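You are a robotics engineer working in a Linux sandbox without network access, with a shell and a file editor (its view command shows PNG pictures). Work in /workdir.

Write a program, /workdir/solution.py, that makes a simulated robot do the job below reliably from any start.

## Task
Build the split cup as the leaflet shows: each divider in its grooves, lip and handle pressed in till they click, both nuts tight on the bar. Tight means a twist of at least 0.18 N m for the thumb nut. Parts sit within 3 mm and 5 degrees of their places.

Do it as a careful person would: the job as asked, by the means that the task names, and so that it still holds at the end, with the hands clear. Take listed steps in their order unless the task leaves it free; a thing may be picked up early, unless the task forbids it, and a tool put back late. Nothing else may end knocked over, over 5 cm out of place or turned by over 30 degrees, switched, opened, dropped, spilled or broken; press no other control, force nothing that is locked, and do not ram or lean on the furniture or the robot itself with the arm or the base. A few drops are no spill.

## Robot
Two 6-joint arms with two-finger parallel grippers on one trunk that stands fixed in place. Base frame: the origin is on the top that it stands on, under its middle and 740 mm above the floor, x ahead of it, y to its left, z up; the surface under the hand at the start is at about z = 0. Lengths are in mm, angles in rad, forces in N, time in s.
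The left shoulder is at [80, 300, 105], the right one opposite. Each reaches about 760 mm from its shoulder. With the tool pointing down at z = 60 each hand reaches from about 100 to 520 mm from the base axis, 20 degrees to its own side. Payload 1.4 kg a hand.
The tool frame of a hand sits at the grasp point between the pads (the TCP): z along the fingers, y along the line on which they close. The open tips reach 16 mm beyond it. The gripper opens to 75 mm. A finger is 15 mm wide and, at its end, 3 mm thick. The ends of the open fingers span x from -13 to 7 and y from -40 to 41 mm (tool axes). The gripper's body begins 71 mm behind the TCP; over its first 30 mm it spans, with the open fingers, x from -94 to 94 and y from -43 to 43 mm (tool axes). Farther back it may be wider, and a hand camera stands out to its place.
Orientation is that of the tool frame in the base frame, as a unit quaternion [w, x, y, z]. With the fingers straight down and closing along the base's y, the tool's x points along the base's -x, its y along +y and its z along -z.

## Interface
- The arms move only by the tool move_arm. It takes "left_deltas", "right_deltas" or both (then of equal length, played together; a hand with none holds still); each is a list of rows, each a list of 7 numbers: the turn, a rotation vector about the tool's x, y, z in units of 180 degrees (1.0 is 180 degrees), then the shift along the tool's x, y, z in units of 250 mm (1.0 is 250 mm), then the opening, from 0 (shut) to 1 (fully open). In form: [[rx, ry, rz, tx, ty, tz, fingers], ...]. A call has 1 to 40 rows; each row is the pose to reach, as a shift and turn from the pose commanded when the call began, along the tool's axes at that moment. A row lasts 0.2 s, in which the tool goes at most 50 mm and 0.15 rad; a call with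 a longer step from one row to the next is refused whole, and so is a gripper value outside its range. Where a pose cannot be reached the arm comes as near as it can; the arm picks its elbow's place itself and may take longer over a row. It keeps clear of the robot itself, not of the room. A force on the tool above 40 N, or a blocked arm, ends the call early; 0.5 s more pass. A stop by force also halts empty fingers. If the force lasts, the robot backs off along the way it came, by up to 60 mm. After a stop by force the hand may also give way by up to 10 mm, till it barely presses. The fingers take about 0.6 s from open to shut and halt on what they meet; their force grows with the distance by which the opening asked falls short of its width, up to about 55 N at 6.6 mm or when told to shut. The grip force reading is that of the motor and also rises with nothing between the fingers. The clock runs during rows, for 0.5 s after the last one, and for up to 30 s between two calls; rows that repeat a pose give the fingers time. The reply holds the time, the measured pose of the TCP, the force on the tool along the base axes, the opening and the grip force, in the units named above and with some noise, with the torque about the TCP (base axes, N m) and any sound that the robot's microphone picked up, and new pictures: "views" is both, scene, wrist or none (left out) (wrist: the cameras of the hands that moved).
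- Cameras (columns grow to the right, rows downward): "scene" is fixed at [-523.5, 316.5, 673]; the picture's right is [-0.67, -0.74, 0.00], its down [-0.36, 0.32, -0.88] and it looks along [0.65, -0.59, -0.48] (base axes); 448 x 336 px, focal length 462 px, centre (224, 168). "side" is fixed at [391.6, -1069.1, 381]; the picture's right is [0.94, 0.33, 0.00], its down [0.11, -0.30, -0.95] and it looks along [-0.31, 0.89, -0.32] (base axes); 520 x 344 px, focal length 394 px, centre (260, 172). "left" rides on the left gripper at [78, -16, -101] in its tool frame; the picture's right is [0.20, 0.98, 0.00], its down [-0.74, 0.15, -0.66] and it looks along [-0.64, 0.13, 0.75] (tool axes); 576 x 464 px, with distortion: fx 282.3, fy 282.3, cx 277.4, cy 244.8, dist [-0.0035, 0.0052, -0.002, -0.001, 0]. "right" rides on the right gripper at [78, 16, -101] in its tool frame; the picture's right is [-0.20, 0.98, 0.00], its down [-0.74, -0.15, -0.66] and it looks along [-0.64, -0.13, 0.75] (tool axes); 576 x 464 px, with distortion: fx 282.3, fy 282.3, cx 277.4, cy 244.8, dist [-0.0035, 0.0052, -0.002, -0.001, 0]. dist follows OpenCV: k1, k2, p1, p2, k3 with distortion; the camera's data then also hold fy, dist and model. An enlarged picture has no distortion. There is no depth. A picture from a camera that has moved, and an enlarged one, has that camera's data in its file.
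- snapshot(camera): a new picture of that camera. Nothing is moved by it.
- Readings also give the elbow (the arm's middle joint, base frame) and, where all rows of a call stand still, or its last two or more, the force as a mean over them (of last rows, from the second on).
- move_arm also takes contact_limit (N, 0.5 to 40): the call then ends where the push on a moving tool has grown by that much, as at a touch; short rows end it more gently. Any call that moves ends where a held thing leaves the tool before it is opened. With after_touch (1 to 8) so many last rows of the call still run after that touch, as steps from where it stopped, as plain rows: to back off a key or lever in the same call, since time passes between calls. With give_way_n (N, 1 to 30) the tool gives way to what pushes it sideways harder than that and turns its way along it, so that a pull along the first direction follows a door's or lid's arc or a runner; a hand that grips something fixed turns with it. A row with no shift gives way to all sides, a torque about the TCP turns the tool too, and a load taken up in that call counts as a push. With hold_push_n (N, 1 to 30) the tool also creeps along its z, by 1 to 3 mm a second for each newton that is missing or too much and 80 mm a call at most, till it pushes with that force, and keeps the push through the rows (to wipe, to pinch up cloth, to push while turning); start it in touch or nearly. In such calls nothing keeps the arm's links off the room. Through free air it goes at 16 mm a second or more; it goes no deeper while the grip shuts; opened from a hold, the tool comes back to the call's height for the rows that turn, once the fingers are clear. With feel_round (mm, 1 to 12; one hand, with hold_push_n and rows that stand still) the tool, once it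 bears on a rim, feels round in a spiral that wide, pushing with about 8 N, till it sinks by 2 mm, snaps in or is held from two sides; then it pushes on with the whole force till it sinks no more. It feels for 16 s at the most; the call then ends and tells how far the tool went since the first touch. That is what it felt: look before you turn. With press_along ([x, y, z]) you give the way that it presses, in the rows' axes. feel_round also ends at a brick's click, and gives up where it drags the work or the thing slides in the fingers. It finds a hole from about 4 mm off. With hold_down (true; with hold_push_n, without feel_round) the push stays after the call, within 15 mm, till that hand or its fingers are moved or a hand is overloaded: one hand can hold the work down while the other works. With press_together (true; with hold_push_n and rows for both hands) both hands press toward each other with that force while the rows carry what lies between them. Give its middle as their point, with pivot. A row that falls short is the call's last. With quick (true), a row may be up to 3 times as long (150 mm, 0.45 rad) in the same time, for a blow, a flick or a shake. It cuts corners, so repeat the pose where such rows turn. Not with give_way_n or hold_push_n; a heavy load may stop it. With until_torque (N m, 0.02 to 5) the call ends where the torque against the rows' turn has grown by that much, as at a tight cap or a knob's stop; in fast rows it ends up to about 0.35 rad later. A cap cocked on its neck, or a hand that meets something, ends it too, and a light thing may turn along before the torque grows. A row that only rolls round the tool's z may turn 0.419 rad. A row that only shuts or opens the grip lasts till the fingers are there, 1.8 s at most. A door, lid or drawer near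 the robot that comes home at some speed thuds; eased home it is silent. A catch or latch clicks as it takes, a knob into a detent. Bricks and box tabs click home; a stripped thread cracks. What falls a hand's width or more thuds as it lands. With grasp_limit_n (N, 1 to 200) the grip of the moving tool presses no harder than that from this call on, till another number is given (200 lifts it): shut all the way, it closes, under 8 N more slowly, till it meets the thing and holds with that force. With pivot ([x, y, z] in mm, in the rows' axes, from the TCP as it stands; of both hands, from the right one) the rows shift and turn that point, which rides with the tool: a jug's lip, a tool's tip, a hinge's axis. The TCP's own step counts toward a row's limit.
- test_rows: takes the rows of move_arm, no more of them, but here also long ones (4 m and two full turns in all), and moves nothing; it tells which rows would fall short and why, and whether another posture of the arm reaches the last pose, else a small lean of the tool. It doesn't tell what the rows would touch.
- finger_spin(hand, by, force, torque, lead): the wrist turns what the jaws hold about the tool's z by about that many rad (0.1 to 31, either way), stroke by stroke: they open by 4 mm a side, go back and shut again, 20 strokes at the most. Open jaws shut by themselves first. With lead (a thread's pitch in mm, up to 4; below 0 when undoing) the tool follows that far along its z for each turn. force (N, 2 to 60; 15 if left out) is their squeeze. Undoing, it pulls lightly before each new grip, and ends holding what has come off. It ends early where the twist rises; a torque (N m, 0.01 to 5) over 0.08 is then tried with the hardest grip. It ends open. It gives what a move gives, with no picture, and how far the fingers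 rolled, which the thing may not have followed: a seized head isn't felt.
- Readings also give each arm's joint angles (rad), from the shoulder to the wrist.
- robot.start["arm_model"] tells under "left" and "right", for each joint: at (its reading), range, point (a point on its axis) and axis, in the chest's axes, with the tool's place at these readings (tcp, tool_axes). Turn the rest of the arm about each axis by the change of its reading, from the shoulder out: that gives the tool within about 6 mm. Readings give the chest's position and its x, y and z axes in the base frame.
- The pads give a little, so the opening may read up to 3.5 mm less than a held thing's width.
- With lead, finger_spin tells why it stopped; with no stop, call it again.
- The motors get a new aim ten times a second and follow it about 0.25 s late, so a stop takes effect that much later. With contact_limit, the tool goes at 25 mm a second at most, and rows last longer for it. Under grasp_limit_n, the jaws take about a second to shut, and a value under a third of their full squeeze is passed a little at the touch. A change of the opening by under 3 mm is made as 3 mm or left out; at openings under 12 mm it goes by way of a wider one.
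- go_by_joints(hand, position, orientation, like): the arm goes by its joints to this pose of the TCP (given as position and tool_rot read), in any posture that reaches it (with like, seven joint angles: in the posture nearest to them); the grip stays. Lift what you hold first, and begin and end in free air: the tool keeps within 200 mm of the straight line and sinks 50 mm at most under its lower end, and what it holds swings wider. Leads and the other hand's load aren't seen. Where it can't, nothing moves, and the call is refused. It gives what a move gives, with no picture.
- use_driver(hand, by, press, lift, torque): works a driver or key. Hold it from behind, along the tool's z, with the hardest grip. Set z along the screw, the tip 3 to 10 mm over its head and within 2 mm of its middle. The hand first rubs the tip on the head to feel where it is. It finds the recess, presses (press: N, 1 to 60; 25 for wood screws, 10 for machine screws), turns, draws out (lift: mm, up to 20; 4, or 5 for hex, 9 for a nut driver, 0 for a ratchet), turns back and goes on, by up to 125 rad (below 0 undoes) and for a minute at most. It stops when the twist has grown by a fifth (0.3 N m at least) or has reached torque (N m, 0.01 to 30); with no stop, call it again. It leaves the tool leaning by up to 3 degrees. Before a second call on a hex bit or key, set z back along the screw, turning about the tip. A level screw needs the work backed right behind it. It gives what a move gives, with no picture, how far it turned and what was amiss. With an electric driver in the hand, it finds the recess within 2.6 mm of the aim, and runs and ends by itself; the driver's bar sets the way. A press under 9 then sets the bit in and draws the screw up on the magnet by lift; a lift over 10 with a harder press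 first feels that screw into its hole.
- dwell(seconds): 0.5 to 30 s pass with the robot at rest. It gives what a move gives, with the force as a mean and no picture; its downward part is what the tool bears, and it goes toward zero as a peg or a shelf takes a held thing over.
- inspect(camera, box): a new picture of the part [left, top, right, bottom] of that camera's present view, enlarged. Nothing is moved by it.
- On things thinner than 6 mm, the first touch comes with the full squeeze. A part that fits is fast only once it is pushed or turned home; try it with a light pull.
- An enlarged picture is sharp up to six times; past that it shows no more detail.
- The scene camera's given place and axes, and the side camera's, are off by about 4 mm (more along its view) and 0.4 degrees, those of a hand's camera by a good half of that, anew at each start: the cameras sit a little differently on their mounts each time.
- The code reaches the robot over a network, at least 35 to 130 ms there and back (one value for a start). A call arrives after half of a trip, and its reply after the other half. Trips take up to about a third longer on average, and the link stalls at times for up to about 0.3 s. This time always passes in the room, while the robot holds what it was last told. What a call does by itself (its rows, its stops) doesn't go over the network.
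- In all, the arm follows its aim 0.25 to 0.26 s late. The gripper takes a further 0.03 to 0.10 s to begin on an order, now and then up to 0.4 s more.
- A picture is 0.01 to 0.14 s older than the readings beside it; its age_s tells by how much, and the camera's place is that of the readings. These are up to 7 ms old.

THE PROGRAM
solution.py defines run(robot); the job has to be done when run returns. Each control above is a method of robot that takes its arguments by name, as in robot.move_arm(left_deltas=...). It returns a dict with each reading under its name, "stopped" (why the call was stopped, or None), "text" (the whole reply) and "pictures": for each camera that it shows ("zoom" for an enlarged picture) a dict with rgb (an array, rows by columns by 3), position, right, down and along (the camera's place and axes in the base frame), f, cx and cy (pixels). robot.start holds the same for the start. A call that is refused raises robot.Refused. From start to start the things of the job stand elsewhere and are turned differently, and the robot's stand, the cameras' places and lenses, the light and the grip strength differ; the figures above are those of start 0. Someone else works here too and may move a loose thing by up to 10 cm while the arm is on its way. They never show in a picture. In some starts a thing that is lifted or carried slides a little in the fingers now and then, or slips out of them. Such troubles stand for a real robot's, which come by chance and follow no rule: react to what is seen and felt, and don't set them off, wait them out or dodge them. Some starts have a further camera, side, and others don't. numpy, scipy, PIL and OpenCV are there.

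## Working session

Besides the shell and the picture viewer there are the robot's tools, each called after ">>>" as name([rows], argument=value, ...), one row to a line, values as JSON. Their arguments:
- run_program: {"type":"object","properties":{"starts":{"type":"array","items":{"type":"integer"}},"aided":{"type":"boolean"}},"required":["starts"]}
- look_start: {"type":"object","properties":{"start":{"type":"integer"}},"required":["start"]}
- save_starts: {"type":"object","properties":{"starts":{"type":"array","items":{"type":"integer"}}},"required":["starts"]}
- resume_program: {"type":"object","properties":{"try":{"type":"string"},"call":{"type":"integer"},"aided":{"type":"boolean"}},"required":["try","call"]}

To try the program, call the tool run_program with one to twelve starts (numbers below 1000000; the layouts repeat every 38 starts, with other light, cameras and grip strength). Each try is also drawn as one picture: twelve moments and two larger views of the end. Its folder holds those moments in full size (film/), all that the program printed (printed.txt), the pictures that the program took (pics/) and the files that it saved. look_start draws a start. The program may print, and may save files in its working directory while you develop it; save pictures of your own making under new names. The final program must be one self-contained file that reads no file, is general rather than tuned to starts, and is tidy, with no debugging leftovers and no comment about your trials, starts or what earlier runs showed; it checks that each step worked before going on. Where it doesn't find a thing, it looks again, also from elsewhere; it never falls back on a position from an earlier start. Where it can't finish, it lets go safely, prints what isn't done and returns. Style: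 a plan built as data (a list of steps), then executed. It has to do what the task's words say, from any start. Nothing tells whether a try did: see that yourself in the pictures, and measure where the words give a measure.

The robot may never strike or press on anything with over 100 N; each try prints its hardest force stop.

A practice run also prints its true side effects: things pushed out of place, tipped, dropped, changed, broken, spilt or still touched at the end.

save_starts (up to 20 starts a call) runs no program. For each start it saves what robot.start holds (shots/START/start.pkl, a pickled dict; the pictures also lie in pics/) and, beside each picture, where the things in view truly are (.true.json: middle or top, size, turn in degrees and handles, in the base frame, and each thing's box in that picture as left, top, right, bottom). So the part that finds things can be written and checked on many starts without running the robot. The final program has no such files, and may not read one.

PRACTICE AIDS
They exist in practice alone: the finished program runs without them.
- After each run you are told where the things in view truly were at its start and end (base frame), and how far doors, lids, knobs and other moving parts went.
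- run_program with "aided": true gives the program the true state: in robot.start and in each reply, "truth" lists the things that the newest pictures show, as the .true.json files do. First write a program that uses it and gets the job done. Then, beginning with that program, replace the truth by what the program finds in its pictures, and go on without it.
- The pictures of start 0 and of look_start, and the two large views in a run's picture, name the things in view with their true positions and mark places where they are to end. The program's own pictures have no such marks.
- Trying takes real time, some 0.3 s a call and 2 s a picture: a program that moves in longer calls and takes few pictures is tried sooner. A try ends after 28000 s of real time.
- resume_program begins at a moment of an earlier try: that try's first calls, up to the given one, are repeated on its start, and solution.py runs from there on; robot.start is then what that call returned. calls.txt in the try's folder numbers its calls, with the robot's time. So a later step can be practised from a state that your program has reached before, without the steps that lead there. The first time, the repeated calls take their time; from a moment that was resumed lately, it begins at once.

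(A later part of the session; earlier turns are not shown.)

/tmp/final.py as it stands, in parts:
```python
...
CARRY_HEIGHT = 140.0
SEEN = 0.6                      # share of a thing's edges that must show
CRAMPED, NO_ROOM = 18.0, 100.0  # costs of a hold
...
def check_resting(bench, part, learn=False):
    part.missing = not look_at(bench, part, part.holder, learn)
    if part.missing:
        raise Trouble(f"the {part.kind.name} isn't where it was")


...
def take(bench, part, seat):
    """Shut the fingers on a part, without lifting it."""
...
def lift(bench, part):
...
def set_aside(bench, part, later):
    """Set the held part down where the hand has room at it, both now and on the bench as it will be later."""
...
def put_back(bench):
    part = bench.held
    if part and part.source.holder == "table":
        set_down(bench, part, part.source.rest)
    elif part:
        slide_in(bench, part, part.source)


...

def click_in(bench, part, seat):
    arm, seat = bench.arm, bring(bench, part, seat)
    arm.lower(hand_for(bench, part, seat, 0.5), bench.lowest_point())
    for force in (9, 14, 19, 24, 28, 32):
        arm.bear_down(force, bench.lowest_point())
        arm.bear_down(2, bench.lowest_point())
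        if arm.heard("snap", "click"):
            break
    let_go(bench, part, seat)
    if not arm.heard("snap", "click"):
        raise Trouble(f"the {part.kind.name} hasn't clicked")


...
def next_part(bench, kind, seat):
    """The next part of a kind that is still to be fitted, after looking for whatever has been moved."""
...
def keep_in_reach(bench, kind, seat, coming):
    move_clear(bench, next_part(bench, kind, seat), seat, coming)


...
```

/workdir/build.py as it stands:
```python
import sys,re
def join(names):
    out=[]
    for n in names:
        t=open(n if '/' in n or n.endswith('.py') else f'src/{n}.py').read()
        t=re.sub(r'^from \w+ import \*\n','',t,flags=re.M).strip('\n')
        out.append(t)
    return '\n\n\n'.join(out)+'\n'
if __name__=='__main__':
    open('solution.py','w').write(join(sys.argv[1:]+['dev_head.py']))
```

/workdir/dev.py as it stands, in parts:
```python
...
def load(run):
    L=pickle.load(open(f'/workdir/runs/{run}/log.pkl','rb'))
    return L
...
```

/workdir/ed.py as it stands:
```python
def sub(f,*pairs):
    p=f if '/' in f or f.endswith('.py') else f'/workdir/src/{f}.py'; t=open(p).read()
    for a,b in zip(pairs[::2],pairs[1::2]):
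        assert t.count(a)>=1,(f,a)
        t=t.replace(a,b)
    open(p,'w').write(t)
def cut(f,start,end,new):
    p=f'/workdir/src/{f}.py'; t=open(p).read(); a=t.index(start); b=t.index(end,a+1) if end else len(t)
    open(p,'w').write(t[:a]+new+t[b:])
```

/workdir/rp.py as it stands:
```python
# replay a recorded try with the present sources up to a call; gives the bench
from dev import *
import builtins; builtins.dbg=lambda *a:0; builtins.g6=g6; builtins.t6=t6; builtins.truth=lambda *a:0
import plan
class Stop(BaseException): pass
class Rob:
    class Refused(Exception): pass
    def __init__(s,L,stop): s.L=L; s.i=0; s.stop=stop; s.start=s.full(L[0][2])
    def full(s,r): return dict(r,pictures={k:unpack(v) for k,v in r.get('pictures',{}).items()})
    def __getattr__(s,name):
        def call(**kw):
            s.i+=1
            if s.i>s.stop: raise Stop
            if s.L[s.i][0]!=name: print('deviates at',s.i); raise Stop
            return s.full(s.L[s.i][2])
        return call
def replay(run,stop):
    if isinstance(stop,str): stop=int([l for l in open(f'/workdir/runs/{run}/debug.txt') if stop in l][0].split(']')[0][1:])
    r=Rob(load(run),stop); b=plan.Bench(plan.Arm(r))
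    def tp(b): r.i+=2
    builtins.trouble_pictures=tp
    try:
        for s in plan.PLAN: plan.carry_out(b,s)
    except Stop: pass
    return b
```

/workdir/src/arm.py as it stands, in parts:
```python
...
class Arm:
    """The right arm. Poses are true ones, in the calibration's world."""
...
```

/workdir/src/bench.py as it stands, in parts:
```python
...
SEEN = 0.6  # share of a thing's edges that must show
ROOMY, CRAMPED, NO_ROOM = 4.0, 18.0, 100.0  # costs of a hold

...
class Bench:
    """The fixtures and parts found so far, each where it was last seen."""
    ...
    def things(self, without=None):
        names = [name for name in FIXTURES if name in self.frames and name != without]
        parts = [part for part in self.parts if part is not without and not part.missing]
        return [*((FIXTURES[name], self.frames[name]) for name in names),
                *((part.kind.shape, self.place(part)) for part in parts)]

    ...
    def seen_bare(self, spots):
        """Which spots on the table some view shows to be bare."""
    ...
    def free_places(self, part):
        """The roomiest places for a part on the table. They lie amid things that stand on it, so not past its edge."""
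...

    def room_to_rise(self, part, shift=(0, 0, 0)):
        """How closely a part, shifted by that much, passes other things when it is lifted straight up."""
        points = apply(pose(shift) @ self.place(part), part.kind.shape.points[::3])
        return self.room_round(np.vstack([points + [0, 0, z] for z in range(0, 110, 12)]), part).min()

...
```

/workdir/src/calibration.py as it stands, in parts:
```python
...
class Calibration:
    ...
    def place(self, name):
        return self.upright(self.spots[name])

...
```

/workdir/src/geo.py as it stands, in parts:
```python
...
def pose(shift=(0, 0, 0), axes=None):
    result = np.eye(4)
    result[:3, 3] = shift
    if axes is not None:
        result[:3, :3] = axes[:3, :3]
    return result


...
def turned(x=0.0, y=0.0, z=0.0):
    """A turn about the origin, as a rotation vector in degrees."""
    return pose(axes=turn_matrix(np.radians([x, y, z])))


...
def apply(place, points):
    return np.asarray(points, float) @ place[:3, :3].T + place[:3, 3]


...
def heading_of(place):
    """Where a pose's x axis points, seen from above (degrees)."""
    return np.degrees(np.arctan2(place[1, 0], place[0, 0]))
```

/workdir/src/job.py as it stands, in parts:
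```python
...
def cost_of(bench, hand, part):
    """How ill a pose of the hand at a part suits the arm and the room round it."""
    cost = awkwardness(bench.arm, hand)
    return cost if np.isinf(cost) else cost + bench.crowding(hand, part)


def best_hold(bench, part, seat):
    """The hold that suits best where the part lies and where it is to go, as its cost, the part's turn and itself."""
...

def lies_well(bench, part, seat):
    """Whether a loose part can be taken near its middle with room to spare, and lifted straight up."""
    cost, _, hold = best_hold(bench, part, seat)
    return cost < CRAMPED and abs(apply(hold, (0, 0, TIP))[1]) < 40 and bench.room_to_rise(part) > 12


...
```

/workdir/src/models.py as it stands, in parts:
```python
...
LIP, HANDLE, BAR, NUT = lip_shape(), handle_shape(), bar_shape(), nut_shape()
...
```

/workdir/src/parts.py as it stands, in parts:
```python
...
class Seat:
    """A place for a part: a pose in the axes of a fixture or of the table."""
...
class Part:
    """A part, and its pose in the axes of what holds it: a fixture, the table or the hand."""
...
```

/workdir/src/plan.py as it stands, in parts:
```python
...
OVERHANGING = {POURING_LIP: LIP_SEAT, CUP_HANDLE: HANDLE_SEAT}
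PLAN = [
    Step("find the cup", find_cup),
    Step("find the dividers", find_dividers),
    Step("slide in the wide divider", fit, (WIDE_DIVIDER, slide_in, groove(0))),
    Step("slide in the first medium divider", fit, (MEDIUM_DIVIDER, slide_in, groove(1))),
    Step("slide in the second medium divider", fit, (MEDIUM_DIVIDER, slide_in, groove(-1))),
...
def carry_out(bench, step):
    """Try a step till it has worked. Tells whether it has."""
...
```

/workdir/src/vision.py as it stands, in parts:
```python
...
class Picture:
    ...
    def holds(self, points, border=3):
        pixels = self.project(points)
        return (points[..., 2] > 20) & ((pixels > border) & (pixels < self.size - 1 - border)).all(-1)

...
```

```bash
cd /workdir && python - <<'E'
from ed import *
sub('bench','def room_to_rise(self, part, shift=(0, 0, 0)):','def room_to_rise(self, part, shift=(0, 0, 20)):')
E
cat > t_aside.py <<'E'
from rp import *
import time
from copy import copy
P=plan
ims=[]
for run in sys.argv[1:]:
    stop=int([l for l in open(f'/workdir/runs/{run}/debug.txt') if 'STEP keep the bar' in l][0].split(']')[0][1:])
    r=Rob(load(run),stop); b=P.Bench(P.Arm(r)); builtins.trouble_pictures=lambda b:0
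    for s in P.PLAN[:11]: P.carry_out(b,s)
    part=[p for p in b.parts if p.kind is P.CLAMP_BAR][0]; t=time.process_time()
    later=copy(b); later.parts=[P.Part(o.kind,'cup',P.OVERHANGING[o.kind].rest) if o.kind in P.OVERHANGING else o for o in b.parts if o is not part]
    c,_,h=P.best_hold(later,part,P.BAR_SEAT); print(run,'later',round(c,1),P.apply(h,(0,0,P.TIP)),'rise',later.room_to_rise(part),P.lies_well(later,part,P.BAR_SEAT))
    F=b.free_places(part); R=[later.room_to_rise(P.Part(part.kind,'table',p)) for p in F]; C=[min(P.cost_of(later,p@P.turned(z=t)@part.kind.holds[0],part) for t in (0,180)) for p in F]
    print('  R',np.round(R),'\n  C',np.round(C,1)); G=[p for p,r_,c in zip(F,R,C) if r_>12 and c<4]
    c,turn,h=P.best_hold(b,part,P.Seat('table',G[0])); print('  now',round(c,1),P.apply(h,(0,0,P.TIP)),h[1,2],'rise',b.room_to_rise(part))
    K=[P.cost_of(b,p@h,part)+.1*i for i,p in enumerate(G)]; best=G[np.argmin(K)]; print('  to',best[:3,3],P.heading_of(best),min(K),'cpu',time.process_time()-t)
    im=np.full((560,420,3),255,np.uint8); px=lambda q:np.c_[q[:,0]*.7+40,100-q[:,1]*.7].astype(int)
    ch=b.arm.chain; spots=ch.foot+np.array(list(P.product(range(-200,520,10),range(-520,520,10),[0]))); 
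    for u in px(spots[b.seen_bare(spots)]): cv2.circle(im,tuple(u),2,(200,230,200),-1)
    for sh,pl in later.things()+[(P.TRUNK,np.eye(4)),(P.SHOULDER,P.pose(ch.foot)),(P.BAR,b.place(part))]:
        for u in px(P.apply(pl,sh.points)): cv2.circle(im,tuple(u),0,(0,0,0),-1)
    for p in G: a=px(P.apply(p,[(0,83,0),(0,-83,0)])); cv2.line(im,tuple(a[0]),tuple(a[1]),(255,160,100),1)
    for u in px(P.apply(best,P.BAR.points)): cv2.circle(im,tuple(u),1,(0,0,255),-1)
    ims.append(im)
cv2.imwrite('pics/a.png',np.hstack(ims))
E
python t_aside.py 035_start393 035_start394 035_start396 035_start402
```

```text
035_start393 later 6.2 [  0.  -38.    1.5] rise 24.571049955221056 True
  R [26. 33. 26. 33. 12. 12. 40. 40. 34. 34. 15. 15. 27. 27.  5.  5. 16. 16. 26. 25. 20. 30. 20. 30. 25. 26. 27. 17. 41. 25. 22. 31. 22. 31. 25. 17. 41. 27. 42. 42.] 
  C [  0.2   0.2   0.2   0.2   0.8   0.8   0.2   0.2   0.1   0.1   2.4   2.4   1.    1.    2.3   2.3   0.4   0.4   0.3   2.2   0.1   0.2   0.1   0.2   2.2   0.3 124.2 157.1   0.1 131.8   0.4   0.4   0.4   0.4 131.8 157.1
   0.1 124.2   0.5   0.5]
  now 0.1 [ 0.  -9.   1.5] 0.0 rise 39.558892078480284
  to [170. -60.   0.] -90.00000000000001 0.15573169273941212 cpu 15.465111873999994
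035_start394 later 4.3 [ 0.  58.   1.5] rise 13.348342048085797 False
  R [18. 18. 11. 11. 39. 32. 39. 17. 17. 37. 27. 27. 37. 17. 32. 17. 21. 33. 40. 29. 38. 29. 38. 33. 21. 40. 18. 18. 42. 42. 47. 47. 17. 17. 14. 14. 28. 28. 41. 41.] 
  C [  0.2   0.2   2.    2.    0.2   0.2   0.2   2.2   2.1   0.2   0.2   0.2   0.2   2.2   0.2   2.1 148.7   0.1   0.1   0.5   0.5   0.5   0.5   0.1 148.7   0.1 154.7 154.7   0.    0.    0.2   0.2 136.5 136.5 145.3 145.3
   0.    0.    0.    0. ]
  now 0.1 [ 0.  -9.   1.5] 0.0 rise 41.99307447179399
  to [170. -60.   0.] -90.00000000000001 0.16763988793367146 cpu 15.634027392000007
035_start396 later 5.2 [ 0.  58.   1.5] rise -3.24513771670091 False
  R [25. 25. 10. 10. 39. 17. 24. 35. 15. 35. 15. 39. 17. 24. 25. 40. 36. 18. 36. 18. 25. 40.  8.  8. 44. 44. 26. 26. 15. 14. 29. 29. 39. 39. 40. 40. 30. 30. 46. 46.] 
  C [  0.3   0.3   1.7   1.7   0.3   1.9   0.2   0.3   0.2   0.3   0.2   0.3   1.9   0.2  13.3   0.1   0.6   0.5   0.6   0.5  13.3   0.1   1.8   1.8   0.3   0.3   0.1   0.1 148.8 148.8   0.    0.    0.1   0.1   1.    1.
   0.6   0.6   0.5   0.5]
  now 2.6 [ 0.  -9.   1.5] 0.0 rise 28.531846849240736
  to [160. -60.   0.] -90.00000000000001 0.25203844703508815 cpu 19.144105690999993
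035_start402 later 6.3 [ 0.  58.   1.5] rise -3.911021219137325 False
  R [51. 51. 46. 23. 46. 14. 14. 26.  9. 36. 36.  9. 26. 14. 14. 23. 39. 39. 30. 30.  4.  4. 24. 46. 46. 24. 12. 12. 41. 41. 42. 37. 41. 41. 24. 24. -4. 16. 42. 16.] 
  C [  0.2   0.2   0.2   0.1   0.2 126.5 141.1   0.1  13.    0.2   0.2  13.    0.1 126.5 141.1   0.1   0.4   0.4   0.4   0.4 152.3 152.3  11.4   0.6   0.6  11.4   0.3   0.3   0.2   0.2   0.2   0.2   0.2   0.2 142.9   2.3
 126.5   0.1   0.2   0.1]
  now 0.1 [ 0.  -9.   1.5] 0.0 rise 32.7609497486317
  to [160. -60.   0.] -90.00000000000001 0.20724857098888516 cpu 15.202820793
```

View /workdir/pics/a.png

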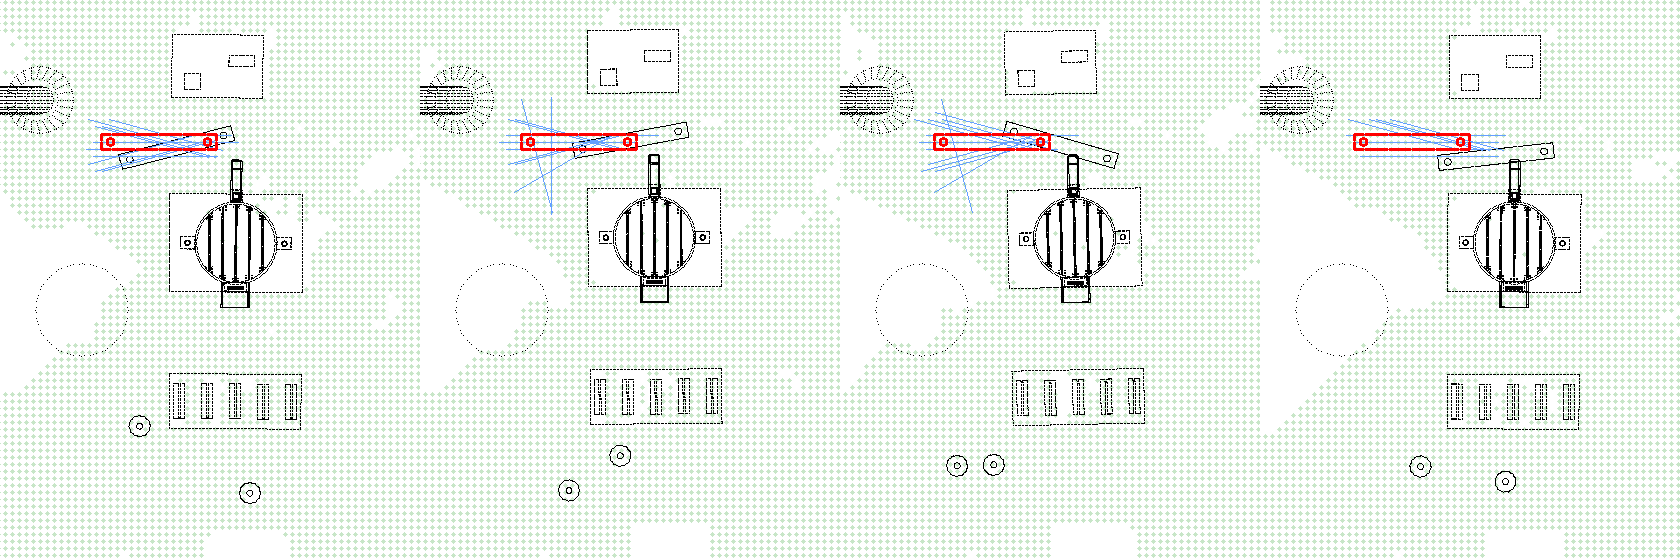

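```bash
cd /workdir && python - <<'E'
from ed import *
cut('job','def lies_well(','def click_in(','''def lies_well(bench, kind, place):
    """Whether a part at that place can be taken by one of its first holds with room to spare, and go straight up."""
    part = Part(kind, "table", place)
    hands = [place @ turned(z=turn) @ hold for hold in kind.holds[:4] for turn in kind.turns]
    return bench.room_to_rise(part) > 12 and any(cost_of(bench, hand, part) < ROOMY for hand in hands)


def move_clear(bench, part, coming):
    """Move a loose part to a bare spot, if it would lie badly once the coming parts are on the cup."""
    later, places = copy(bench), []
    later.parts = [Part(other.kind, "cup", coming[other.kind].rest) if other.kind in coming else other
                   for other in bench.parts if other is not part]
    if part is bench.held or not lies_well(later, part.kind, bench.place(part)):
        places = list(islice((place for place in bench.free_places(part) if lies_well(later, part.kind, place)), 12))
    if not places:
        put_back(bench)
        return
    if part is not bench.held:
        take(bench, part, Seat("table", places[0]))
        lift(bench, part)
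    set_aside(bench, part, places)
    check_resting(bench, part)


''')
sub('plan','move_clear(bench, next_part(bench, kind, seat), seat, coming)','move_clear(bench, next_part(bench, kind, seat), coming)')
sub('bench','ROOMY, CRAMPED, NO_ROOM = 4.0, 18.0, 100.0  # costs of a hold','ROOMY, NO_ROOM = 5.0, 100.0  # costs of a hold','SEEN = 0.6  #','SEEN = 0.6                   #')
E
python final.py /tmp/final.py; python build.py $(cat LIB); python -c "print([(s,s%38) for s in range(405,460)])"
```

```text
never read: [('run', 1829), ('__init__', 110), ('_', 1704)]
twice: [] lines 1836 long []
[(405, 25), (406, 26), (407, 27), (408, 28), (409, 29), (410, 30), (411, 31), (412, 32), (413, 33), (414, 34), (415, 35), (416, 36), (417, 37), (418, 0), (419, 1), (420, 2), (421, 3), (422, 4), (423, 5), (424, 6), (425, 7), (426, 8), (427, 9), (428, 10), (429, 11), (430, 12), (431, 13), (432, 14), (433, 15), (434, 16), (435, 17), (436, 18), (437, 19), (438, 20), (439, 21), (440, 22), (441, 23), (442, 24), (443, 25), (444, 26), (445, 27), (446, 28), (447, 29), (448, 30), (449, 31), (450, 32), (451, 33), (452, 34), (453, 35), (454, 36), (455, 37), (456, 0), (457, 1), (458, 2), (459, 3)]
```

>>> run_program(starts=[405,406,407,408,409,410,411,412,413,414,434,439])

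```text
start 405: the program ran to its end; ended at 1429 s after 1127 calls; force stops 0; side effects: none; picture: runs/038_start405/film.png
truly, at the start (base frame, mm): narrow divider middle [254.0, -425.0, 47.0], turned -90.0 degrees; medium divider middle [374.0, -425.0, 47.0], turned -90.0 degrees; wide divider middle [336.0, -425.0, 47.0], turned -90.0 degrees; medium divider middle [216.0, -425.0, 47.0], turned -90.0 degrees; narrow divider middle [294.0, -425.0, 47.0], turned -90.0 degrees; clamp bar middle [292.0, -77.0, 6.0], turned -104.0 degrees; thumb nut middle [331.0, -532.0, 8.0], turned -88.0 degrees; thumb nut middle [246.0, -553.0, 8.0], turned -63.0 degrees; cup handle middle [231.0, 50.0, 42.0], turned -90.0 degrees; pouring lip middle [301.0, 48.0, 39.0], turned -90.0 degrees; scraper middle [282.0, -630.0, 61.0], turned -90.0 degrees; beaker middle [253.0, -730.0, 45.0], turned -90.0 degrees; scraper middle [338.0, -630.0, 61.0], turned -90.0 degrees; paddle middle [363.0, -730.0, 83.0], turned -90.0 degrees; flat stick middle [235.0, 505.0, 109.0], turned 180.0 degrees; drip glass middle [218.0, 505.0, 50.0], turned -90.0 degrees
truly, at the end (base frame, mm): narrow divider middle [333.0, -201.0, 51.0], turned 90.0 degrees; medium divider middle [275.0, -200.0, 51.0], turned 90.0 degrees; wide divider middle [295.0, -200.0, 51.0], turned 90.0 degrees; medium divider middle [314.0, -200.0, 51.0], turned 90.0 degrees; narrow divider middle [257.0, -199.0, 51.0], turned 90.0 degrees; clamp bar middle [294.0, -201.0, 99.0], turned 89.0 degrees; thumb nut middle [225.0, -200.0, 112.0], turned 44.0 degrees; thumb nut middle [363.0, -201.0, 112.0], turned 34.0 degrees; cup handle middle [295.0, -111.0, 55.0], turned -91.0 degrees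; pouring lip middle [294.0, -274.0, 71.0], turned -90.0 degrees; scraper middle [282.0, -630.0, 61.0], turned -90.0 degrees; flat stick middle [235.0, 505.0, 109.0], turned 180.0 degrees; scraper middle [338.0, -630.0, 61.0], turned -90.0 degrees; drip glass middle [218.0, 505.0, 50.0], turned -90.0 degrees; beaker middle [253.0, -730.0, 45.0], turned -90.0 degrees; spout cap middle [153.0, 435.0, 11.0], turned -90.0 degrees
The split cup is built.
cpu 72 calls 1128 pictures 192

start 406: the program ran to its end; ended at 1428 s after 1080 calls; force stops 0; side effects: none; picture: runs/038_start406/film.png
truly, at the start (base frame, mm): narrow divider middle [254.0, -425.0, 47.0], turned -90.0 degrees; medium divider middle [374.0, -425.0, 47.0], turned -90.0 degrees; wide divider middle [336.0, -425.0, 47.0], turned -90.0 degrees; medium divider middle [216.0, -425.0, 47.0], turned -90.0 degrees; narrow divider middle [294.0, -425.0, 47.0], turned -90.0 degrees; clamp bar middle [159.0, -91.0, 6.0], turned -91.0 degrees; thumb nut middle [155.0, -424.0, 8.0], turned -61.0 degrees; thumb nut middle [293.0, -561.0, 8.0], turned -69.0 degrees; cup handle middle [231.0, 50.0, 42.0], turned -90.0 degrees; pouring lip middle [301.0, 48.0, 39.0], turned -90.0 degrees; scraper middle [278.0, -630.0, 61.0], turned -90.0 degrees; beaker middle [253.0, -730.0, 45.0], turned -90.0 degrees; scraper middle [338.0, -630.0, 61.0], turned -90.0 degrees; paddle middle [363.0, -730.0, 83.0], turned -90.0 degrees; flat stick middle [235.0, 505.0, 109.0], turned 180.0 degrees; drip glass middle [218.0, 505.0, 50.0], turned -90.0 degrees
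truly, at the end (base frame, mm): narrow divider middle [333.0, -201.0, 51.0], turned 90.0 degrees; medium divider middle [276.0, -200.0, 51.0], turned 90.0 degrees; wide divider middle [295.0, -200.0, 51.0], turned 90.0 degrees; medium divider middle [314.0, -200.0, 51.0], turned 90.0 degrees; narrow divider middle [257.0, -200.0, 51.0], turned 90.0 degrees; clamp bar middle [295.0, -200.0, 99.0], turned 89.0 degrees; thumb nut middle [363.0, -200.0, 112.0], turned 151.0 degrees; thumb nut middle [225.0, -199.0, 112.0], turned 42.0 degrees; cup handle middle [295.0, -110.0, 55.0], turned -90.0 degrees; pouring lip middle [294.0, -274.0, 71.0], turned -90.0 degrees; scraper middle [278.0, -630.0, 61.0], turned -90.0 degrees; flat stick middle [235.0, 505.0, 109.0], turned 180.0 degrees; scraper middle [338.0, -630.0, 61.0], turned -90.0 degrees; drip glass middle [218.0, 505.0, 50.0], turned -90.0 degrees; spout cap middle [153.0, 435.0, 11.0], turned -90.0 degrees; beaker middle [253.0, -730.0, 45.0], turned -90.0 degrees
Trying to lay the bar over the studs: the bar isn't where it was.
The split cup is built.
cpu 69 calls 1081 pictures 192

start 407: the program ran to its end; ended at 1391 s after 1104 calls; force stops 0; side effects: none; picture: runs/038_start407/film.png
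truly, at the start (base frame, mm): narrow divider middle [254.0, -425.0, 47.0], turned -90.0 degrees; medium divider middle [374.0, -425.0, 47.0], turned -90.0 degrees; wide divider middle [336.0, -425.0, 47.0], turned -90.0 degrees; medium divider middle [216.0, -425.0, 47.0], turned -90.0 degrees; narrow divider middle [294.0, -425.0, 47.0], turned -90.0 degrees; clamp bar middle [232.0, -66.0, 6.0], turned -100.0 degrees; thumb nut middle [178.0, -570.0, 8.0], turned -122.0 degrees; thumb nut middle [342.0, -561.0, 8.0], turned -125.0 degrees; cup handle middle [231.0, 50.0, 42.0], turned -90.0 degrees; pouring lip middle [301.0, 48.0, 39.0], turned -90.0 degrees; scraper middle [274.0, -630.0, 61.0], turned -90.0 degrees; beaker middle [253.0, -730.0, 45.0], turned -90.0 degrees; scraper middle [338.0, -630.0, 61.0], turned -90.0 degrees; paddle middle [363.0, -730.0, 83.0], turned -90.0 degrees; mixer stand middle [278.0, -910.0, 77.0], turned -90.0 degrees; leaflet middle [447.0, 690.0, 133.0], turned -90.0 degrees
truly, at the end (base frame, mm): narrow divider middle [332.0, -201.0, 51.0], turned 90.0 degrees; medium divider middle [275.0, -200.0, 51.0], turned 90.0 degrees; wide divider middle [294.0, -201.0, 51.0], turned 90.0 degrees; medium divider middle [314.0, -201.0, 51.0], turned 89.0 degrees; narrow divider middle [256.0, -200.0, 51.0], turned 90.0 degrees; clamp bar middle [295.0, -199.0, 99.0], turned -91.0 degrees; thumb nut middle [363.0, -201.0, 112.0], turned 65.0 degrees; thumb nut middle [225.0, -200.0, 112.0], turned 14.0 degrees; cup handle middle [295.0, -111.0, 55.0], turned -90.0 degrees; pouring lip middle [294.0, -274.0, 71.0], turned -90.0 degrees; scraper middle [274.0, -630.0, 61.0], turned -90.0 degrees; scraper middle [338.0, -630.0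, 61.0], turned -90.0 degrees; beaker middle [253.0, -730.0, 45.0], turned -90.0 degrees; paddle middle [363.0, -730.0, 83.0], turned -90.0 degrees; split cup middle [294.0, -196.0, 59.0], turned -90.0 degrees; leaflet middle [447.0, 690.0, 133.0], turned -90.0 degrees
The split cup is built.
cpu 73 calls 1105 pictures 194

start 408: the program ran to its end; ended at 1334 s after 1061 calls; force stops 0; side effects: none; picture: runs/038_start408/film.png
truly, at the start (base frame, mm): narrow divider middle [254.0, -425.0, 47.0], turned -90.0 degrees; medium divider middle [374.0, -425.0, 47.0], turned -90.0 degrees; wide divider middle [336.0, -425.0, 47.0], turned -90.0 degrees; medium divider middle [216.0, -425.0, 47.0], turned -90.0 degrees; narrow divider middle [294.0, -425.0, 47.0], turned -90.0 degrees; clamp bar middle [314.0, -41.0, 6.0], turned -91.0 degrees; thumb nut middle [209.0, -540.0, 8.0], turned -96.0 degrees; thumb nut middle [334.0, -559.0, 8.0], turned -74.0 degrees; cup handle middle [231.0, 50.0, 42.0], turned -90.0 degrees; pouring lip middle [301.0, 48.0, 39.0], turned -90.0 degrees; scraper middle [278.0, -630.0, 61.0], turned -90.0 degrees; beaker middle [253.0, -730.0, 45.0], turned -90.0 degrees; scraper middle [338.0, -630.0, 61.0], turned -90.0 degrees; paddle middle [363.0, -730.0, 83.0], turned -90.0 degrees; drip glass middle [218.0, 505.0, 50.0], turned -90.0 degrees; spout cap middle [153.0, 435.0, 11.0], turned -90.0 degrees
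truly, at the end (base frame, mm): narrow divider middle [333.0, -201.0, 51.0], turned 90.0 degrees; medium divider middle [276.0, -200.0, 51.0], turned 90.0 degrees; wide divider middle [295.0, -201.0, 51.0], turned 90.0 degrees; medium divider middle [314.0, -200.0, 51.0], turned 90.0 degrees; narrow divider middle [257.0, -199.0, 51.0], turned 90.0 degrees; clamp bar middle [295.0, -199.0, 99.0], turned -90.0 degrees; thumb nut middle [363.0, -200.0, 112.0], turned 125.0 degrees; thumb nut middle [225.0, -200.0, 112.0], turned 71.0 degrees; cup handle middle [295.0, -111.0, 55.0], turned -90.0 degrees; pouring lip middle [294.0, -274.0, 71.0], turned -90.0 degrees; scraper middle [278.0, -630.0, 61.0], turned -90.0 degrees; scraper middle [338.0, -630.0, 61.0], turned -90.0 degrees; drip glass middle [218.0, 505.0, 50.0], turned -90.0 degrees; spout cap middle [153.0, 435.0, 11.0], turned -90.0 degrees; beaker middle [253.0, -730.0, 45.0], turned -90.0 degrees; paddle middle [363.0, -730.0, 83.0], turned -90.0 degrees
The split cup is built.
cpu 65 calls 1062 pictures 195

start 409: the program ran to its end; ended at 1428 s after 1127 calls; force stops 0; side effects: none; picture: runs/038_start409/film.png
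truly, at the start (base frame, mm): narrow divider middle [254.0, -425.0, 47.0], turned -90.0 degrees; medium divider middle [374.0, -425.0, 47.0], turned -90.0 degrees; wide divider middle [336.0, -425.0, 47.0], turned -90.0 degrees; medium divider middle [216.0, -425.0, 47.0], turned -90.0 degrees; narrow divider middle [294.0, -425.0, 47.0], turned -90.0 degrees; clamp bar middle [266.0, -37.0, 6.0], turned -84.0 degrees; thumb nut middle [213.0, -572.0, 8.0], turned -118.0 degrees; thumb nut middle [332.0, -539.0, 8.0], turned -92.0 degrees; cup handle middle [231.0, 50.0, 42.0], turned -90.0 degrees; pouring lip middle [301.0, 48.0, 39.0], turned -90.0 degrees; scraper middle [282.0, -630.0, 61.0], turned -90.0 degrees; beaker middle [253.0, -730.0, 45.0], turned -90.0 degrees; scraper middle [338.0, -630.0, 61.0], turned -90.0 degrees; paddle middle [363.0, -730.0, 83.0], turned -90.0 degrees; mixer stand middle [278.0, -910.0, 77.0], turned -90.0 degrees; spout middle [78.0, 450.0, 26.0], turned -90.0 degrees
truly, at the end (base frame, mm): narrow divider middle [332.0, -200.0, 51.0], turned 90.0 degrees; medium divider middle [276.0, -199.0, 51.0], turned 90.0 degrees; wide divider middle [295.0, -199.0, 51.0], turned 90.0 degrees; medium divider middle [314.0, -200.0, 51.0], turned 90.0 degrees; narrow divider middle [256.0, -199.0, 51.0], turned 90.0 degrees; clamp bar middle [295.0, -200.0, 99.0], turned -90.0 degrees; thumb nut middle [364.0, -200.0, 112.0], turned 129.0 degrees; thumb nut middle [226.0, -199.0, 112.0], turned 45.0 degrees; cup handle middle [295.0, -110.0, 55.0], turned -90.0 degrees; pouring lip middle [294.0, -274.0, 71.0], turned -90.0 degrees; scraper middle [282.0, -630.0, 61.0], turned -90.0 degrees; scraper middle [338.0, -630.0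, 61.0], turned -90.0 degrees; beaker middle [253.0, -730.0, 45.0], turned -90.0 degrees; paddle middle [363.0, -730.0, 83.0], turned -90.0 degrees; split cup middle [295.0, -196.0, 59.0], turned -90.0 degrees; spout middle [78.0, 450.0, 26.0], turned -90.0 degrees
Trying to keep the bar in reach: the bar isn't where it was.
The split cup is built.
cpu 74 calls 1128 pictures 200

start 410: the program ran to its end; ended at 1370 s after 1115 calls; force stops 0; side effects: none; picture: runs/038_start410/film.png
truly, at the start (base frame, mm): narrow divider middle [254.0, -425.0, 47.0], turned -90.0 degrees; medium divider middle [374.0, -425.0, 47.0], turned -90.0 degrees; wide divider middle [336.0, -425.0, 47.0], turned -90.0 degrees; medium divider middle [216.0, -425.0, 47.0], turned -90.0 degrees; narrow divider middle [294.0, -425.0, 47.0], turned -90.0 degrees; clamp bar middle [374.0, -23.0, 6.0], turned -76.0 degrees; thumb nut middle [119.0, -482.0, 8.0], turned -58.0 degrees; thumb nut middle [220.0, -528.0, 8.0], turned -62.0 degrees; cup handle middle [231.0, 50.0, 42.0], turned -90.0 degrees; pouring lip middle [301.0, 48.0, 39.0], turned -90.0 degrees; scraper middle [275.0, -630.0, 61.0], turned -90.0 degrees; scraper middle [338.0, -630.0, 61.0], turned -90.0 degrees; beaker middle [253.0, -730.0, 45.0], turned -90.0 degrees; paddle middle [363.0, -730.0, 83.0], turned -90.0 degrees; flat stick middle [235.0, 505.0, 109.0], turned 180.0 degrees; drip glass middle [218.0, 505.0, 50.0], turned -90.0 degrees
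truly, at the end (base frame, mm): narrow divider middle [333.0, -200.0, 51.0], turned 90.0 degrees; medium divider middle [276.0, -200.0, 51.0], turned 90.0 degrees; wide divider middle [295.0, -200.0, 51.0], turned 90.0 degrees; medium divider middle [314.0, -200.0, 51.0], turned 90.0 degrees; narrow divider middle [257.0, -199.0, 51.0], turned 90.0 degrees; clamp bar middle [295.0, -199.0, 99.0], turned -90.0 degrees; thumb nut middle [225.0, -200.0, 112.0], turned 138.0 degrees; thumb nut middle [363.0, -200.0, 112.0], turned 63.0 degrees; cup handle middle [295.0, -111.0, 55.0], turned -90.0 degrees; pouring lip middle [294.0, -274.0, 71.0], turned -90.0 degrees; scraper middle [275.0, -630.0, 61.0], turned -90.0 degrees; scraper middle [338.0, -630.0, 61.0], turned -90.0 degrees; flat stick middle [235.0, 505.0, 109.0], turned 180.0 degrees; drip glass middle [218.0, 505.0, 50.0], turned -90.0 degrees; beaker middle [253.0, -730.0, 45.0], turned -90.0 degrees; paddle middle [363.0, -730.0, 83.0], turned -90.0 degrees
The split cup is built.
cpu 64 calls 1116 pictures 191

start 411: the program ran to its end; ended at 1465 s after 1098 calls; force stops 0; side effects: none; picture: runs/038_start411/film.png
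truly, at the start (base frame, mm): narrow divider middle [254.0, -425.0, 47.0], turned -90.0 degrees; medium divider middle [374.0, -425.0, 47.0], turned -90.0 degrees; wide divider middle [336.0, -425.0, 47.0], turned -90.0 degrees; medium divider middle [216.0, -425.0, 47.0], turned -90.0 degrees; narrow divider middle [294.0, -425.0, 47.0], turned -90.0 degrees; clamp bar middle [327.0, -40.0, 6.0], turned -97.0 degrees; thumb nut middle [167.0, -490.0, 8.0], turned -86.0 degrees; thumb nut middle [255.0, -525.0, 8.0], turned -110.0 degrees; cup handle middle [231.0, 50.0, 42.0], turned -90.0 degrees; pouring lip middle [301.0, 48.0, 39.0], turned -90.0 degrees; scraper middle [278.0, -630.0, 61.0], turned -90.0 degrees; beaker middle [253.0, -730.0, 45.0], turned -90.0 degrees; scraper middle [334.0, -630.0, 61.0], turned -90.0 degrees; paddle middle [363.0, -730.0, 83.0], turned -90.0 degrees; flat stick middle [235.0, 505.0, 109.0], turned 180.0 degrees; mixer stand middle [278.0, -910.0, 77.0], turned -90.0 degrees
truly, at the end (base frame, mm): narrow divider middle [333.0, -201.0, 51.0], turned 90.0 degrees; medium divider middle [276.0, -199.0, 51.0], turned 90.0 degrees; wide divider middle [295.0, -200.0, 51.0], turned 90.0 degrees; medium divider middle [314.0, -201.0, 51.0], turned 90.0 degrees; narrow divider middle [256.0, -200.0, 51.0], turned 90.0 degrees; clamp bar middle [294.0, -200.0, 99.0], turned -91.0 degrees; thumb nut middle [225.0, -199.0, 112.0], turned 103.0 degrees; thumb nut middle [363.0, -200.0, 112.0], turned 2.0 degrees; cup handle middle [295.0, -110.0, 55.0], turned -90.0 degrees; pouring lip middle [294.0, -274.0, 71.0], turned -91.0 degrees; scraper middle [278.0, -630.0, 61.0], turned -90.0 degrees; scraper middle [334.0,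 -630.0, 61.0], turned -90.0 degrees; flat stick middle [235.0, 505.0, 109.0], turned 180.0 degrees; beaker middle [253.0, -730.0, 45.0], turned -90.0 degrees; paddle middle [363.0, -730.0, 83.0], turned -90.0 degrees; split cup middle [294.0, -196.0, 59.0], turned -90.0 degrees
The split cup is built.
cpu 63 calls 1099 pictures 189

start 412: the program ran to its end; ended at 1426 s after 1133 calls; force stops 0; side effects: none; picture: runs/038_start412/film.png
truly, at the start (base frame, mm): narrow divider middle [254.0, -425.0, 47.0], turned -90.0 degrees; medium divider middle [374.0, -425.0, 47.0], turned -90.0 degrees; wide divider middle [336.0, -425.0, 47.0], turned -90.0 degrees; medium divider middle [216.0, -425.0, 47.0], turned -90.0 degrees; narrow divider middle [294.0, -425.0, 47.0], turned -90.0 degrees; clamp bar middle [342.0, -63.0, 6.0], turned -75.0 degrees; thumb nut middle [159.0, -540.0, 8.0], turned -81.0 degrees; thumb nut middle [378.0, -538.0, 8.0], turned -101.0 degrees; cup handle middle [231.0, 50.0, 42.0], turned -90.0 degrees; pouring lip middle [301.0, 48.0, 39.0], turned -90.0 degrees; scraper middle [278.0, -630.0, 61.0], turned -90.0 degrees; beaker middle [253.0, -730.0, 45.0], turned -90.0 degrees; scraper middle [338.0, -630.0, 61.0], turned -90.0 degrees; paddle middle [363.0, -730.0, 83.0], turned -90.0 degrees; mixer stand middle [278.0, -910.0, 77.0], turned -90.0 degrees; spout middle [78.0, 450.0, 26.0], turned -90.0 degrees
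truly, at the end (base frame, mm): narrow divider middle [332.0, -201.0, 51.0], turned 90.0 degrees; medium divider middle [276.0, -201.0, 51.0], turned 90.0 degrees; wide divider middle [295.0, -201.0, 51.0], turned 90.0 degrees; medium divider middle [314.0, -201.0, 51.0], turned 90.0 degrees; narrow divider middle [257.0, -201.0, 51.0], turned 90.0 degrees; clamp bar middle [295.0, -201.0, 99.0], turned -90.0 degrees; thumb nut middle [364.0, -201.0, 112.0], turned 94.0 degrees; thumb nut middle [226.0, -200.0, 112.0], turned 49.0 degrees; cup handle middle [295.0, -111.0, 55.0], turned -90.0 degrees; pouring lip middle [294.0, -274.0, 71.0], turned -90.0 degrees; scraper middle [278.0, -630.0, 61.0], turned -90.0 degrees; scraper middle [338.0, -630.0, 61.0], turned -90.0 degrees; beaker middle [253.0, -730.0, 45.0], turned -90.0 degrees; paddle middle [363.0, -730.0, 83.0], turned -90.0 degrees; split cup middle [295.0, -197.0, 59.0], turned -90.0 degrees; spout middle [78.0, 450.0, 26.0], turned -90.0 degrees
The split cup is built.
cpu 72 calls 1134 pictures 194

start 413: the program ran to its end; ended at 1504 s after 1192 calls; force stops 0; side effects: none; picture: runs/038_start413/film.png
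truly, at the start (base frame, mm): narrow divider middle [254.0, -425.0, 47.0], turned -90.0 degrees; medium divider middle [374.0, -425.0, 47.0], turned -90.0 degrees; wide divider middle [336.0, -425.0, 47.0], turned -90.0 degrees; medium divider middle [216.0, -425.0, 47.0], turned -90.0 degrees; narrow divider middle [294.0, -425.0, 47.0], turned -90.0 degrees; clamp bar middle [269.0, -35.0, 6.0], turned -72.0 degrees; thumb nut middle [133.0, -447.0, 8.0], turned -112.0 degrees; thumb nut middle [386.0, -551.0, 8.0], turned -89.0 degrees; cup handle middle [231.0, 50.0, 42.0], turned -90.0 degrees; pouring lip middle [301.0, 48.0, 39.0], turned -90.0 degrees; scraper middle [278.0, -630.0, 61.0], turned -90.0 degrees; beaker middle [253.0, -730.0, 45.0], turned -90.0 degrees; scraper middle [338.0, -630.0, 61.0], turned -90.0 degrees; paddle middle [363.0, -730.0, 83.0], turned -90.0 degrees; drip glass middle [218.0, 505.0, 50.0], turned -90.0 degrees; mixer stand middle [278.0, -910.0, 77.0], turned -90.0 degrees
truly, at the end (base frame, mm): narrow divider middle [333.0, -200.0, 51.0], turned 90.0 degrees; medium divider middle [276.0, -201.0, 51.0], turned 90.0 degrees; wide divider middle [295.0, -201.0, 51.0], turned 90.0 degrees; medium divider middle [314.0, -201.0, 51.0], turned 90.0 degrees; narrow divider middle [257.0, -200.0, 51.0], turned 90.0 degrees; clamp bar middle [295.0, -200.0, 99.0], turned -90.0 degrees; thumb nut middle [364.0, -200.0, 112.0], turned 95.0 degrees; thumb nut middle [226.0, -200.0, 112.0], turned 73.0 degrees; cup handle middle [295.0, -111.0, 55.0], turned -90.0 degrees; pouring lip middle [294.0, -274.0, 71.0], turned -90.0 degrees; scraper middle [278.0, -630.0, 61.0], turned -90.0 degrees; scraper middle [338.0, -630.0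, 61.0], turned -90.0 degrees; drip glass middle [218.0, 505.0, 50.0], turned -90.0 degrees; beaker middle [253.0, -730.0, 45.0], turned -90.0 degrees; paddle middle [363.0, -730.0, 83.0], turned -90.0 degrees; split cup middle [295.0, -197.0, 59.0], turned -90.0 degrees
The split cup is built.
cpu 72 calls 1193 pictures 194

start 414: the program ran to its end; ended at 1437 s after 1133 calls; force stops 0; side effects: none; picture: runs/038_start414/film.png
truly, at the start (base frame, mm): narrow divider middle [254.0, -425.0, 47.0], turned -90.0 degrees; medium divider middle [374.0, -425.0, 47.0], turned -90.0 degrees; wide divider middle [336.0, -425.0, 47.0], turned -90.0 degrees; medium divider middle [216.0, -425.0, 47.0], turned -90.0 degrees; narrow divider middle [294.0, -425.0, 47.0], turned -90.0 degrees; clamp bar middle [292.0, -62.0, 6.0], turned -66.0 degrees; thumb nut middle [189.0, -535.0, 8.0], turned -57.0 degrees; thumb nut middle [383.0, -559.0, 8.0], turned -90.0 degrees; cup handle middle [231.0, 50.0, 42.0], turned -90.0 degrees; pouring lip middle [301.0, 48.0, 39.0], turned -90.0 degrees; scraper middle [278.0, -630.0, 61.0], turned -90.0 degrees; beaker middle [253.0, -730.0, 45.0], turned -90.0 degrees; scraper middle [338.0, -630.0, 61.0], turned -90.0 degrees; paddle middle [363.0, -730.0, 83.0], turned -90.0 degrees; flat stick middle [235.0, 505.0, 109.0], turned 180.0 degrees; mixer stand middle [278.0, -910.0, 77.0], turned -90.0 degrees
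truly, at the end (base frame, mm): narrow divider middle [333.0, -200.0, 51.0], turned 90.0 degrees; medium divider middle [276.0, -200.0, 51.0], turned 90.0 degrees; wide divider middle [295.0, -200.0, 51.0], turned 90.0 degrees; medium divider middle [314.0, -200.0, 51.0], turned 90.0 degrees; narrow divider middle [257.0, -199.0, 51.0], turned 90.0 degrees; clamp bar middle [295.0, -199.0, 99.0], turned -90.0 degrees; thumb nut middle [363.0, -200.0, 112.0], turned 91.0 degrees; thumb nut middle [225.0, -199.0, 112.0], turned 75.0 degrees; cup handle middle [295.0, -110.0, 55.0], turned -90.0 degrees; pouring lip middle [294.0, -274.0, 71.0], turned -91.0 degrees; scraper middle [278.0, -630.0, 61.0], turned -90.0 degrees; flat stick middle [235.0, 505.0, 109.0], turned 180.0 degrees; scraper middle [338.0, -630.0, 61.0], turned -90.0 degrees; beaker middle [253.0, -730.0, 45.0], turned -90.0 degrees; paddle middle [363.0, -730.0, 83.0], turned -90.0 degrees; split cup middle [294.0, -196.0, 59.0], turned -90.0 degrees
The split cup is built.
cpu 70 calls 1134 pictures 186

start 434: the program ran to its end; ended at 1458 s after 1173 calls; force stops 0; side effects: none; picture: runs/038_start434/film.png
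truly, at the start (base frame, mm): narrow divider middle [254.0, -425.0, 47.0], turned -90.0 degrees; medium divider middle [374.0, -425.0, 47.0], turned -90.0 degrees; wide divider middle [336.0, -425.0, 47.0], turned -90.0 degrees; medium divider middle [216.0, -425.0, 47.0], turned -90.0 degrees; narrow divider middle [294.0, -425.0, 47.0], turned -90.0 degrees; clamp bar middle [276.0, -67.0, 6.0], turned -107.0 degrees; thumb nut middle [121.0, -519.0, 8.0], turned -110.0 degrees; thumb nut middle [173.0, -519.0, 8.0], turned -81.0 degrees; cup handle middle [231.0, 50.0, 42.0], turned -90.0 degrees; pouring lip middle [301.0, 48.0, 39.0], turned -90.0 degrees; scraper middle [282.0, -630.0, 61.0], turned -90.0 degrees; beaker middle [253.0, -730.0, 45.0], turned -90.0 degrees; scraper middle [338.0, -630.0, 61.0], turned -90.0 degrees; paddle middle [363.0, -730.0, 83.0], turned -90.0 degrees; flat stick middle [235.0, 505.0, 109.0], turned 180.0 degrees; drip glass middle [218.0, 505.0, 50.0], turned -90.0 degrees
truly, at the end (base frame, mm): narrow divider middle [332.0, -199.0, 51.0], turned 90.0 degrees; medium divider middle [275.0, -199.0, 51.0], turned 90.0 degrees; wide divider middle [295.0, -199.0, 51.0], turned 90.0 degrees; medium divider middle [314.0, -200.0, 51.0], turned 90.0 degrees; narrow divider middle [256.0, -199.0, 51.0], turned 90.0 degrees; clamp bar middle [295.0, -199.0, 99.0], turned 89.0 degrees; thumb nut middle [364.0, -200.0, 112.0], turned 107.0 degrees; thumb nut middle [226.0, -199.0, 112.0], turned 105.0 degrees; cup handle middle [295.0, -110.0, 55.0], turned -90.0 degrees; pouring lip middle [294.0, -274.0, 71.0], turned -91.0 degrees; scraper middle [282.0, -630.0, 61.0], turned -90.0 degrees; scraper middle [338.0,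 -630.0, 61.0], turned -90.0 degrees; flat stick middle [235.0, 505.0, 109.0], turned 180.0 degrees; drip glass middle [218.0, 505.0, 50.0], turned -90.0 degrees; spout cap middle [153.0, 435.0, 11.0], turned -90.0 degrees; beaker middle [253.0, -730.0, 45.0], turned -90.0 degrees
The split cup is built.
cpu 74 calls 1174 pictures 192

start 439: the program ran to its end; ended at 1347 s after 1058 calls; force stops 0; side effects: none; picture: runs/038_start439/film.png
truly, at the start (base frame, mm): narrow divider middle [409.0, -404.0, 47.0], turned -45.0 degrees; medium divider middle [494.0, -319.0, 47.0], turned -45.0 degrees; wide divider middle [467.0, -346.0, 47.0], turned -45.0 degrees; medium divider middle [383.0, -431.0, 47.0], turned -45.0 degrees; narrow divider middle [438.0, -375.0, 47.0], turned -45.0 degrees; clamp bar middle [156.0, -161.0, 6.0], turned -36.0 degrees; thumb nut middle [319.0, -506.0, 8.0], turned -12.0 degrees; thumb nut middle [492.0, -509.0, 8.0], turned -8.0 degrees; cup handle middle [58.0, -84.0, 42.0], turned -45.0 degrees; pouring lip middle [108.0, -36.0, 39.0], turned -45.0 degrees; leaflet middle [409.0, 1.0, 133.0], turned -30.0 degrees; split cup middle [277.0, -213.0, 59.0], turned -45.0 degrees; scraper middle [571.0, -532.0, 61.0], turned -45.0 degrees
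truly, at the end (base frame, mm): narrow divider middle [306.0, -188.0, 51.0], turned -45.0 degrees; medium divider middle [266.0, -229.0, 51.0], turned -45.0 degrees; wide divider middle [280.0, -216.0, 51.0], turned -45.0 degrees; medium divider middle [294.0, -203.0, 51.0], turned -45.0 degrees; narrow divider middle [253.0, -242.0, 51.0], turned -45.0 degrees; clamp bar middle [280.0, -215.0, 99.0], turned -45.0 degrees; thumb nut middle [329.0, -167.0, 112.0], turned 111.0 degrees; thumb nut middle [231.0, -264.0, 112.0], turned -156.0 degrees; cup handle middle [217.0, -152.0, 55.0], turned -46.0 degrees; pouring lip middle [332.0, -268.0, 71.0], turned -46.0 degrees; leaflet middle [409.0, 1.0, 133.0], turned -30.0 degrees; split cup middle [277.0, -213.0, 59.0], turned -45.0 degrees
The split cup is built.
cpu 70 calls 1059 pictures 190
```

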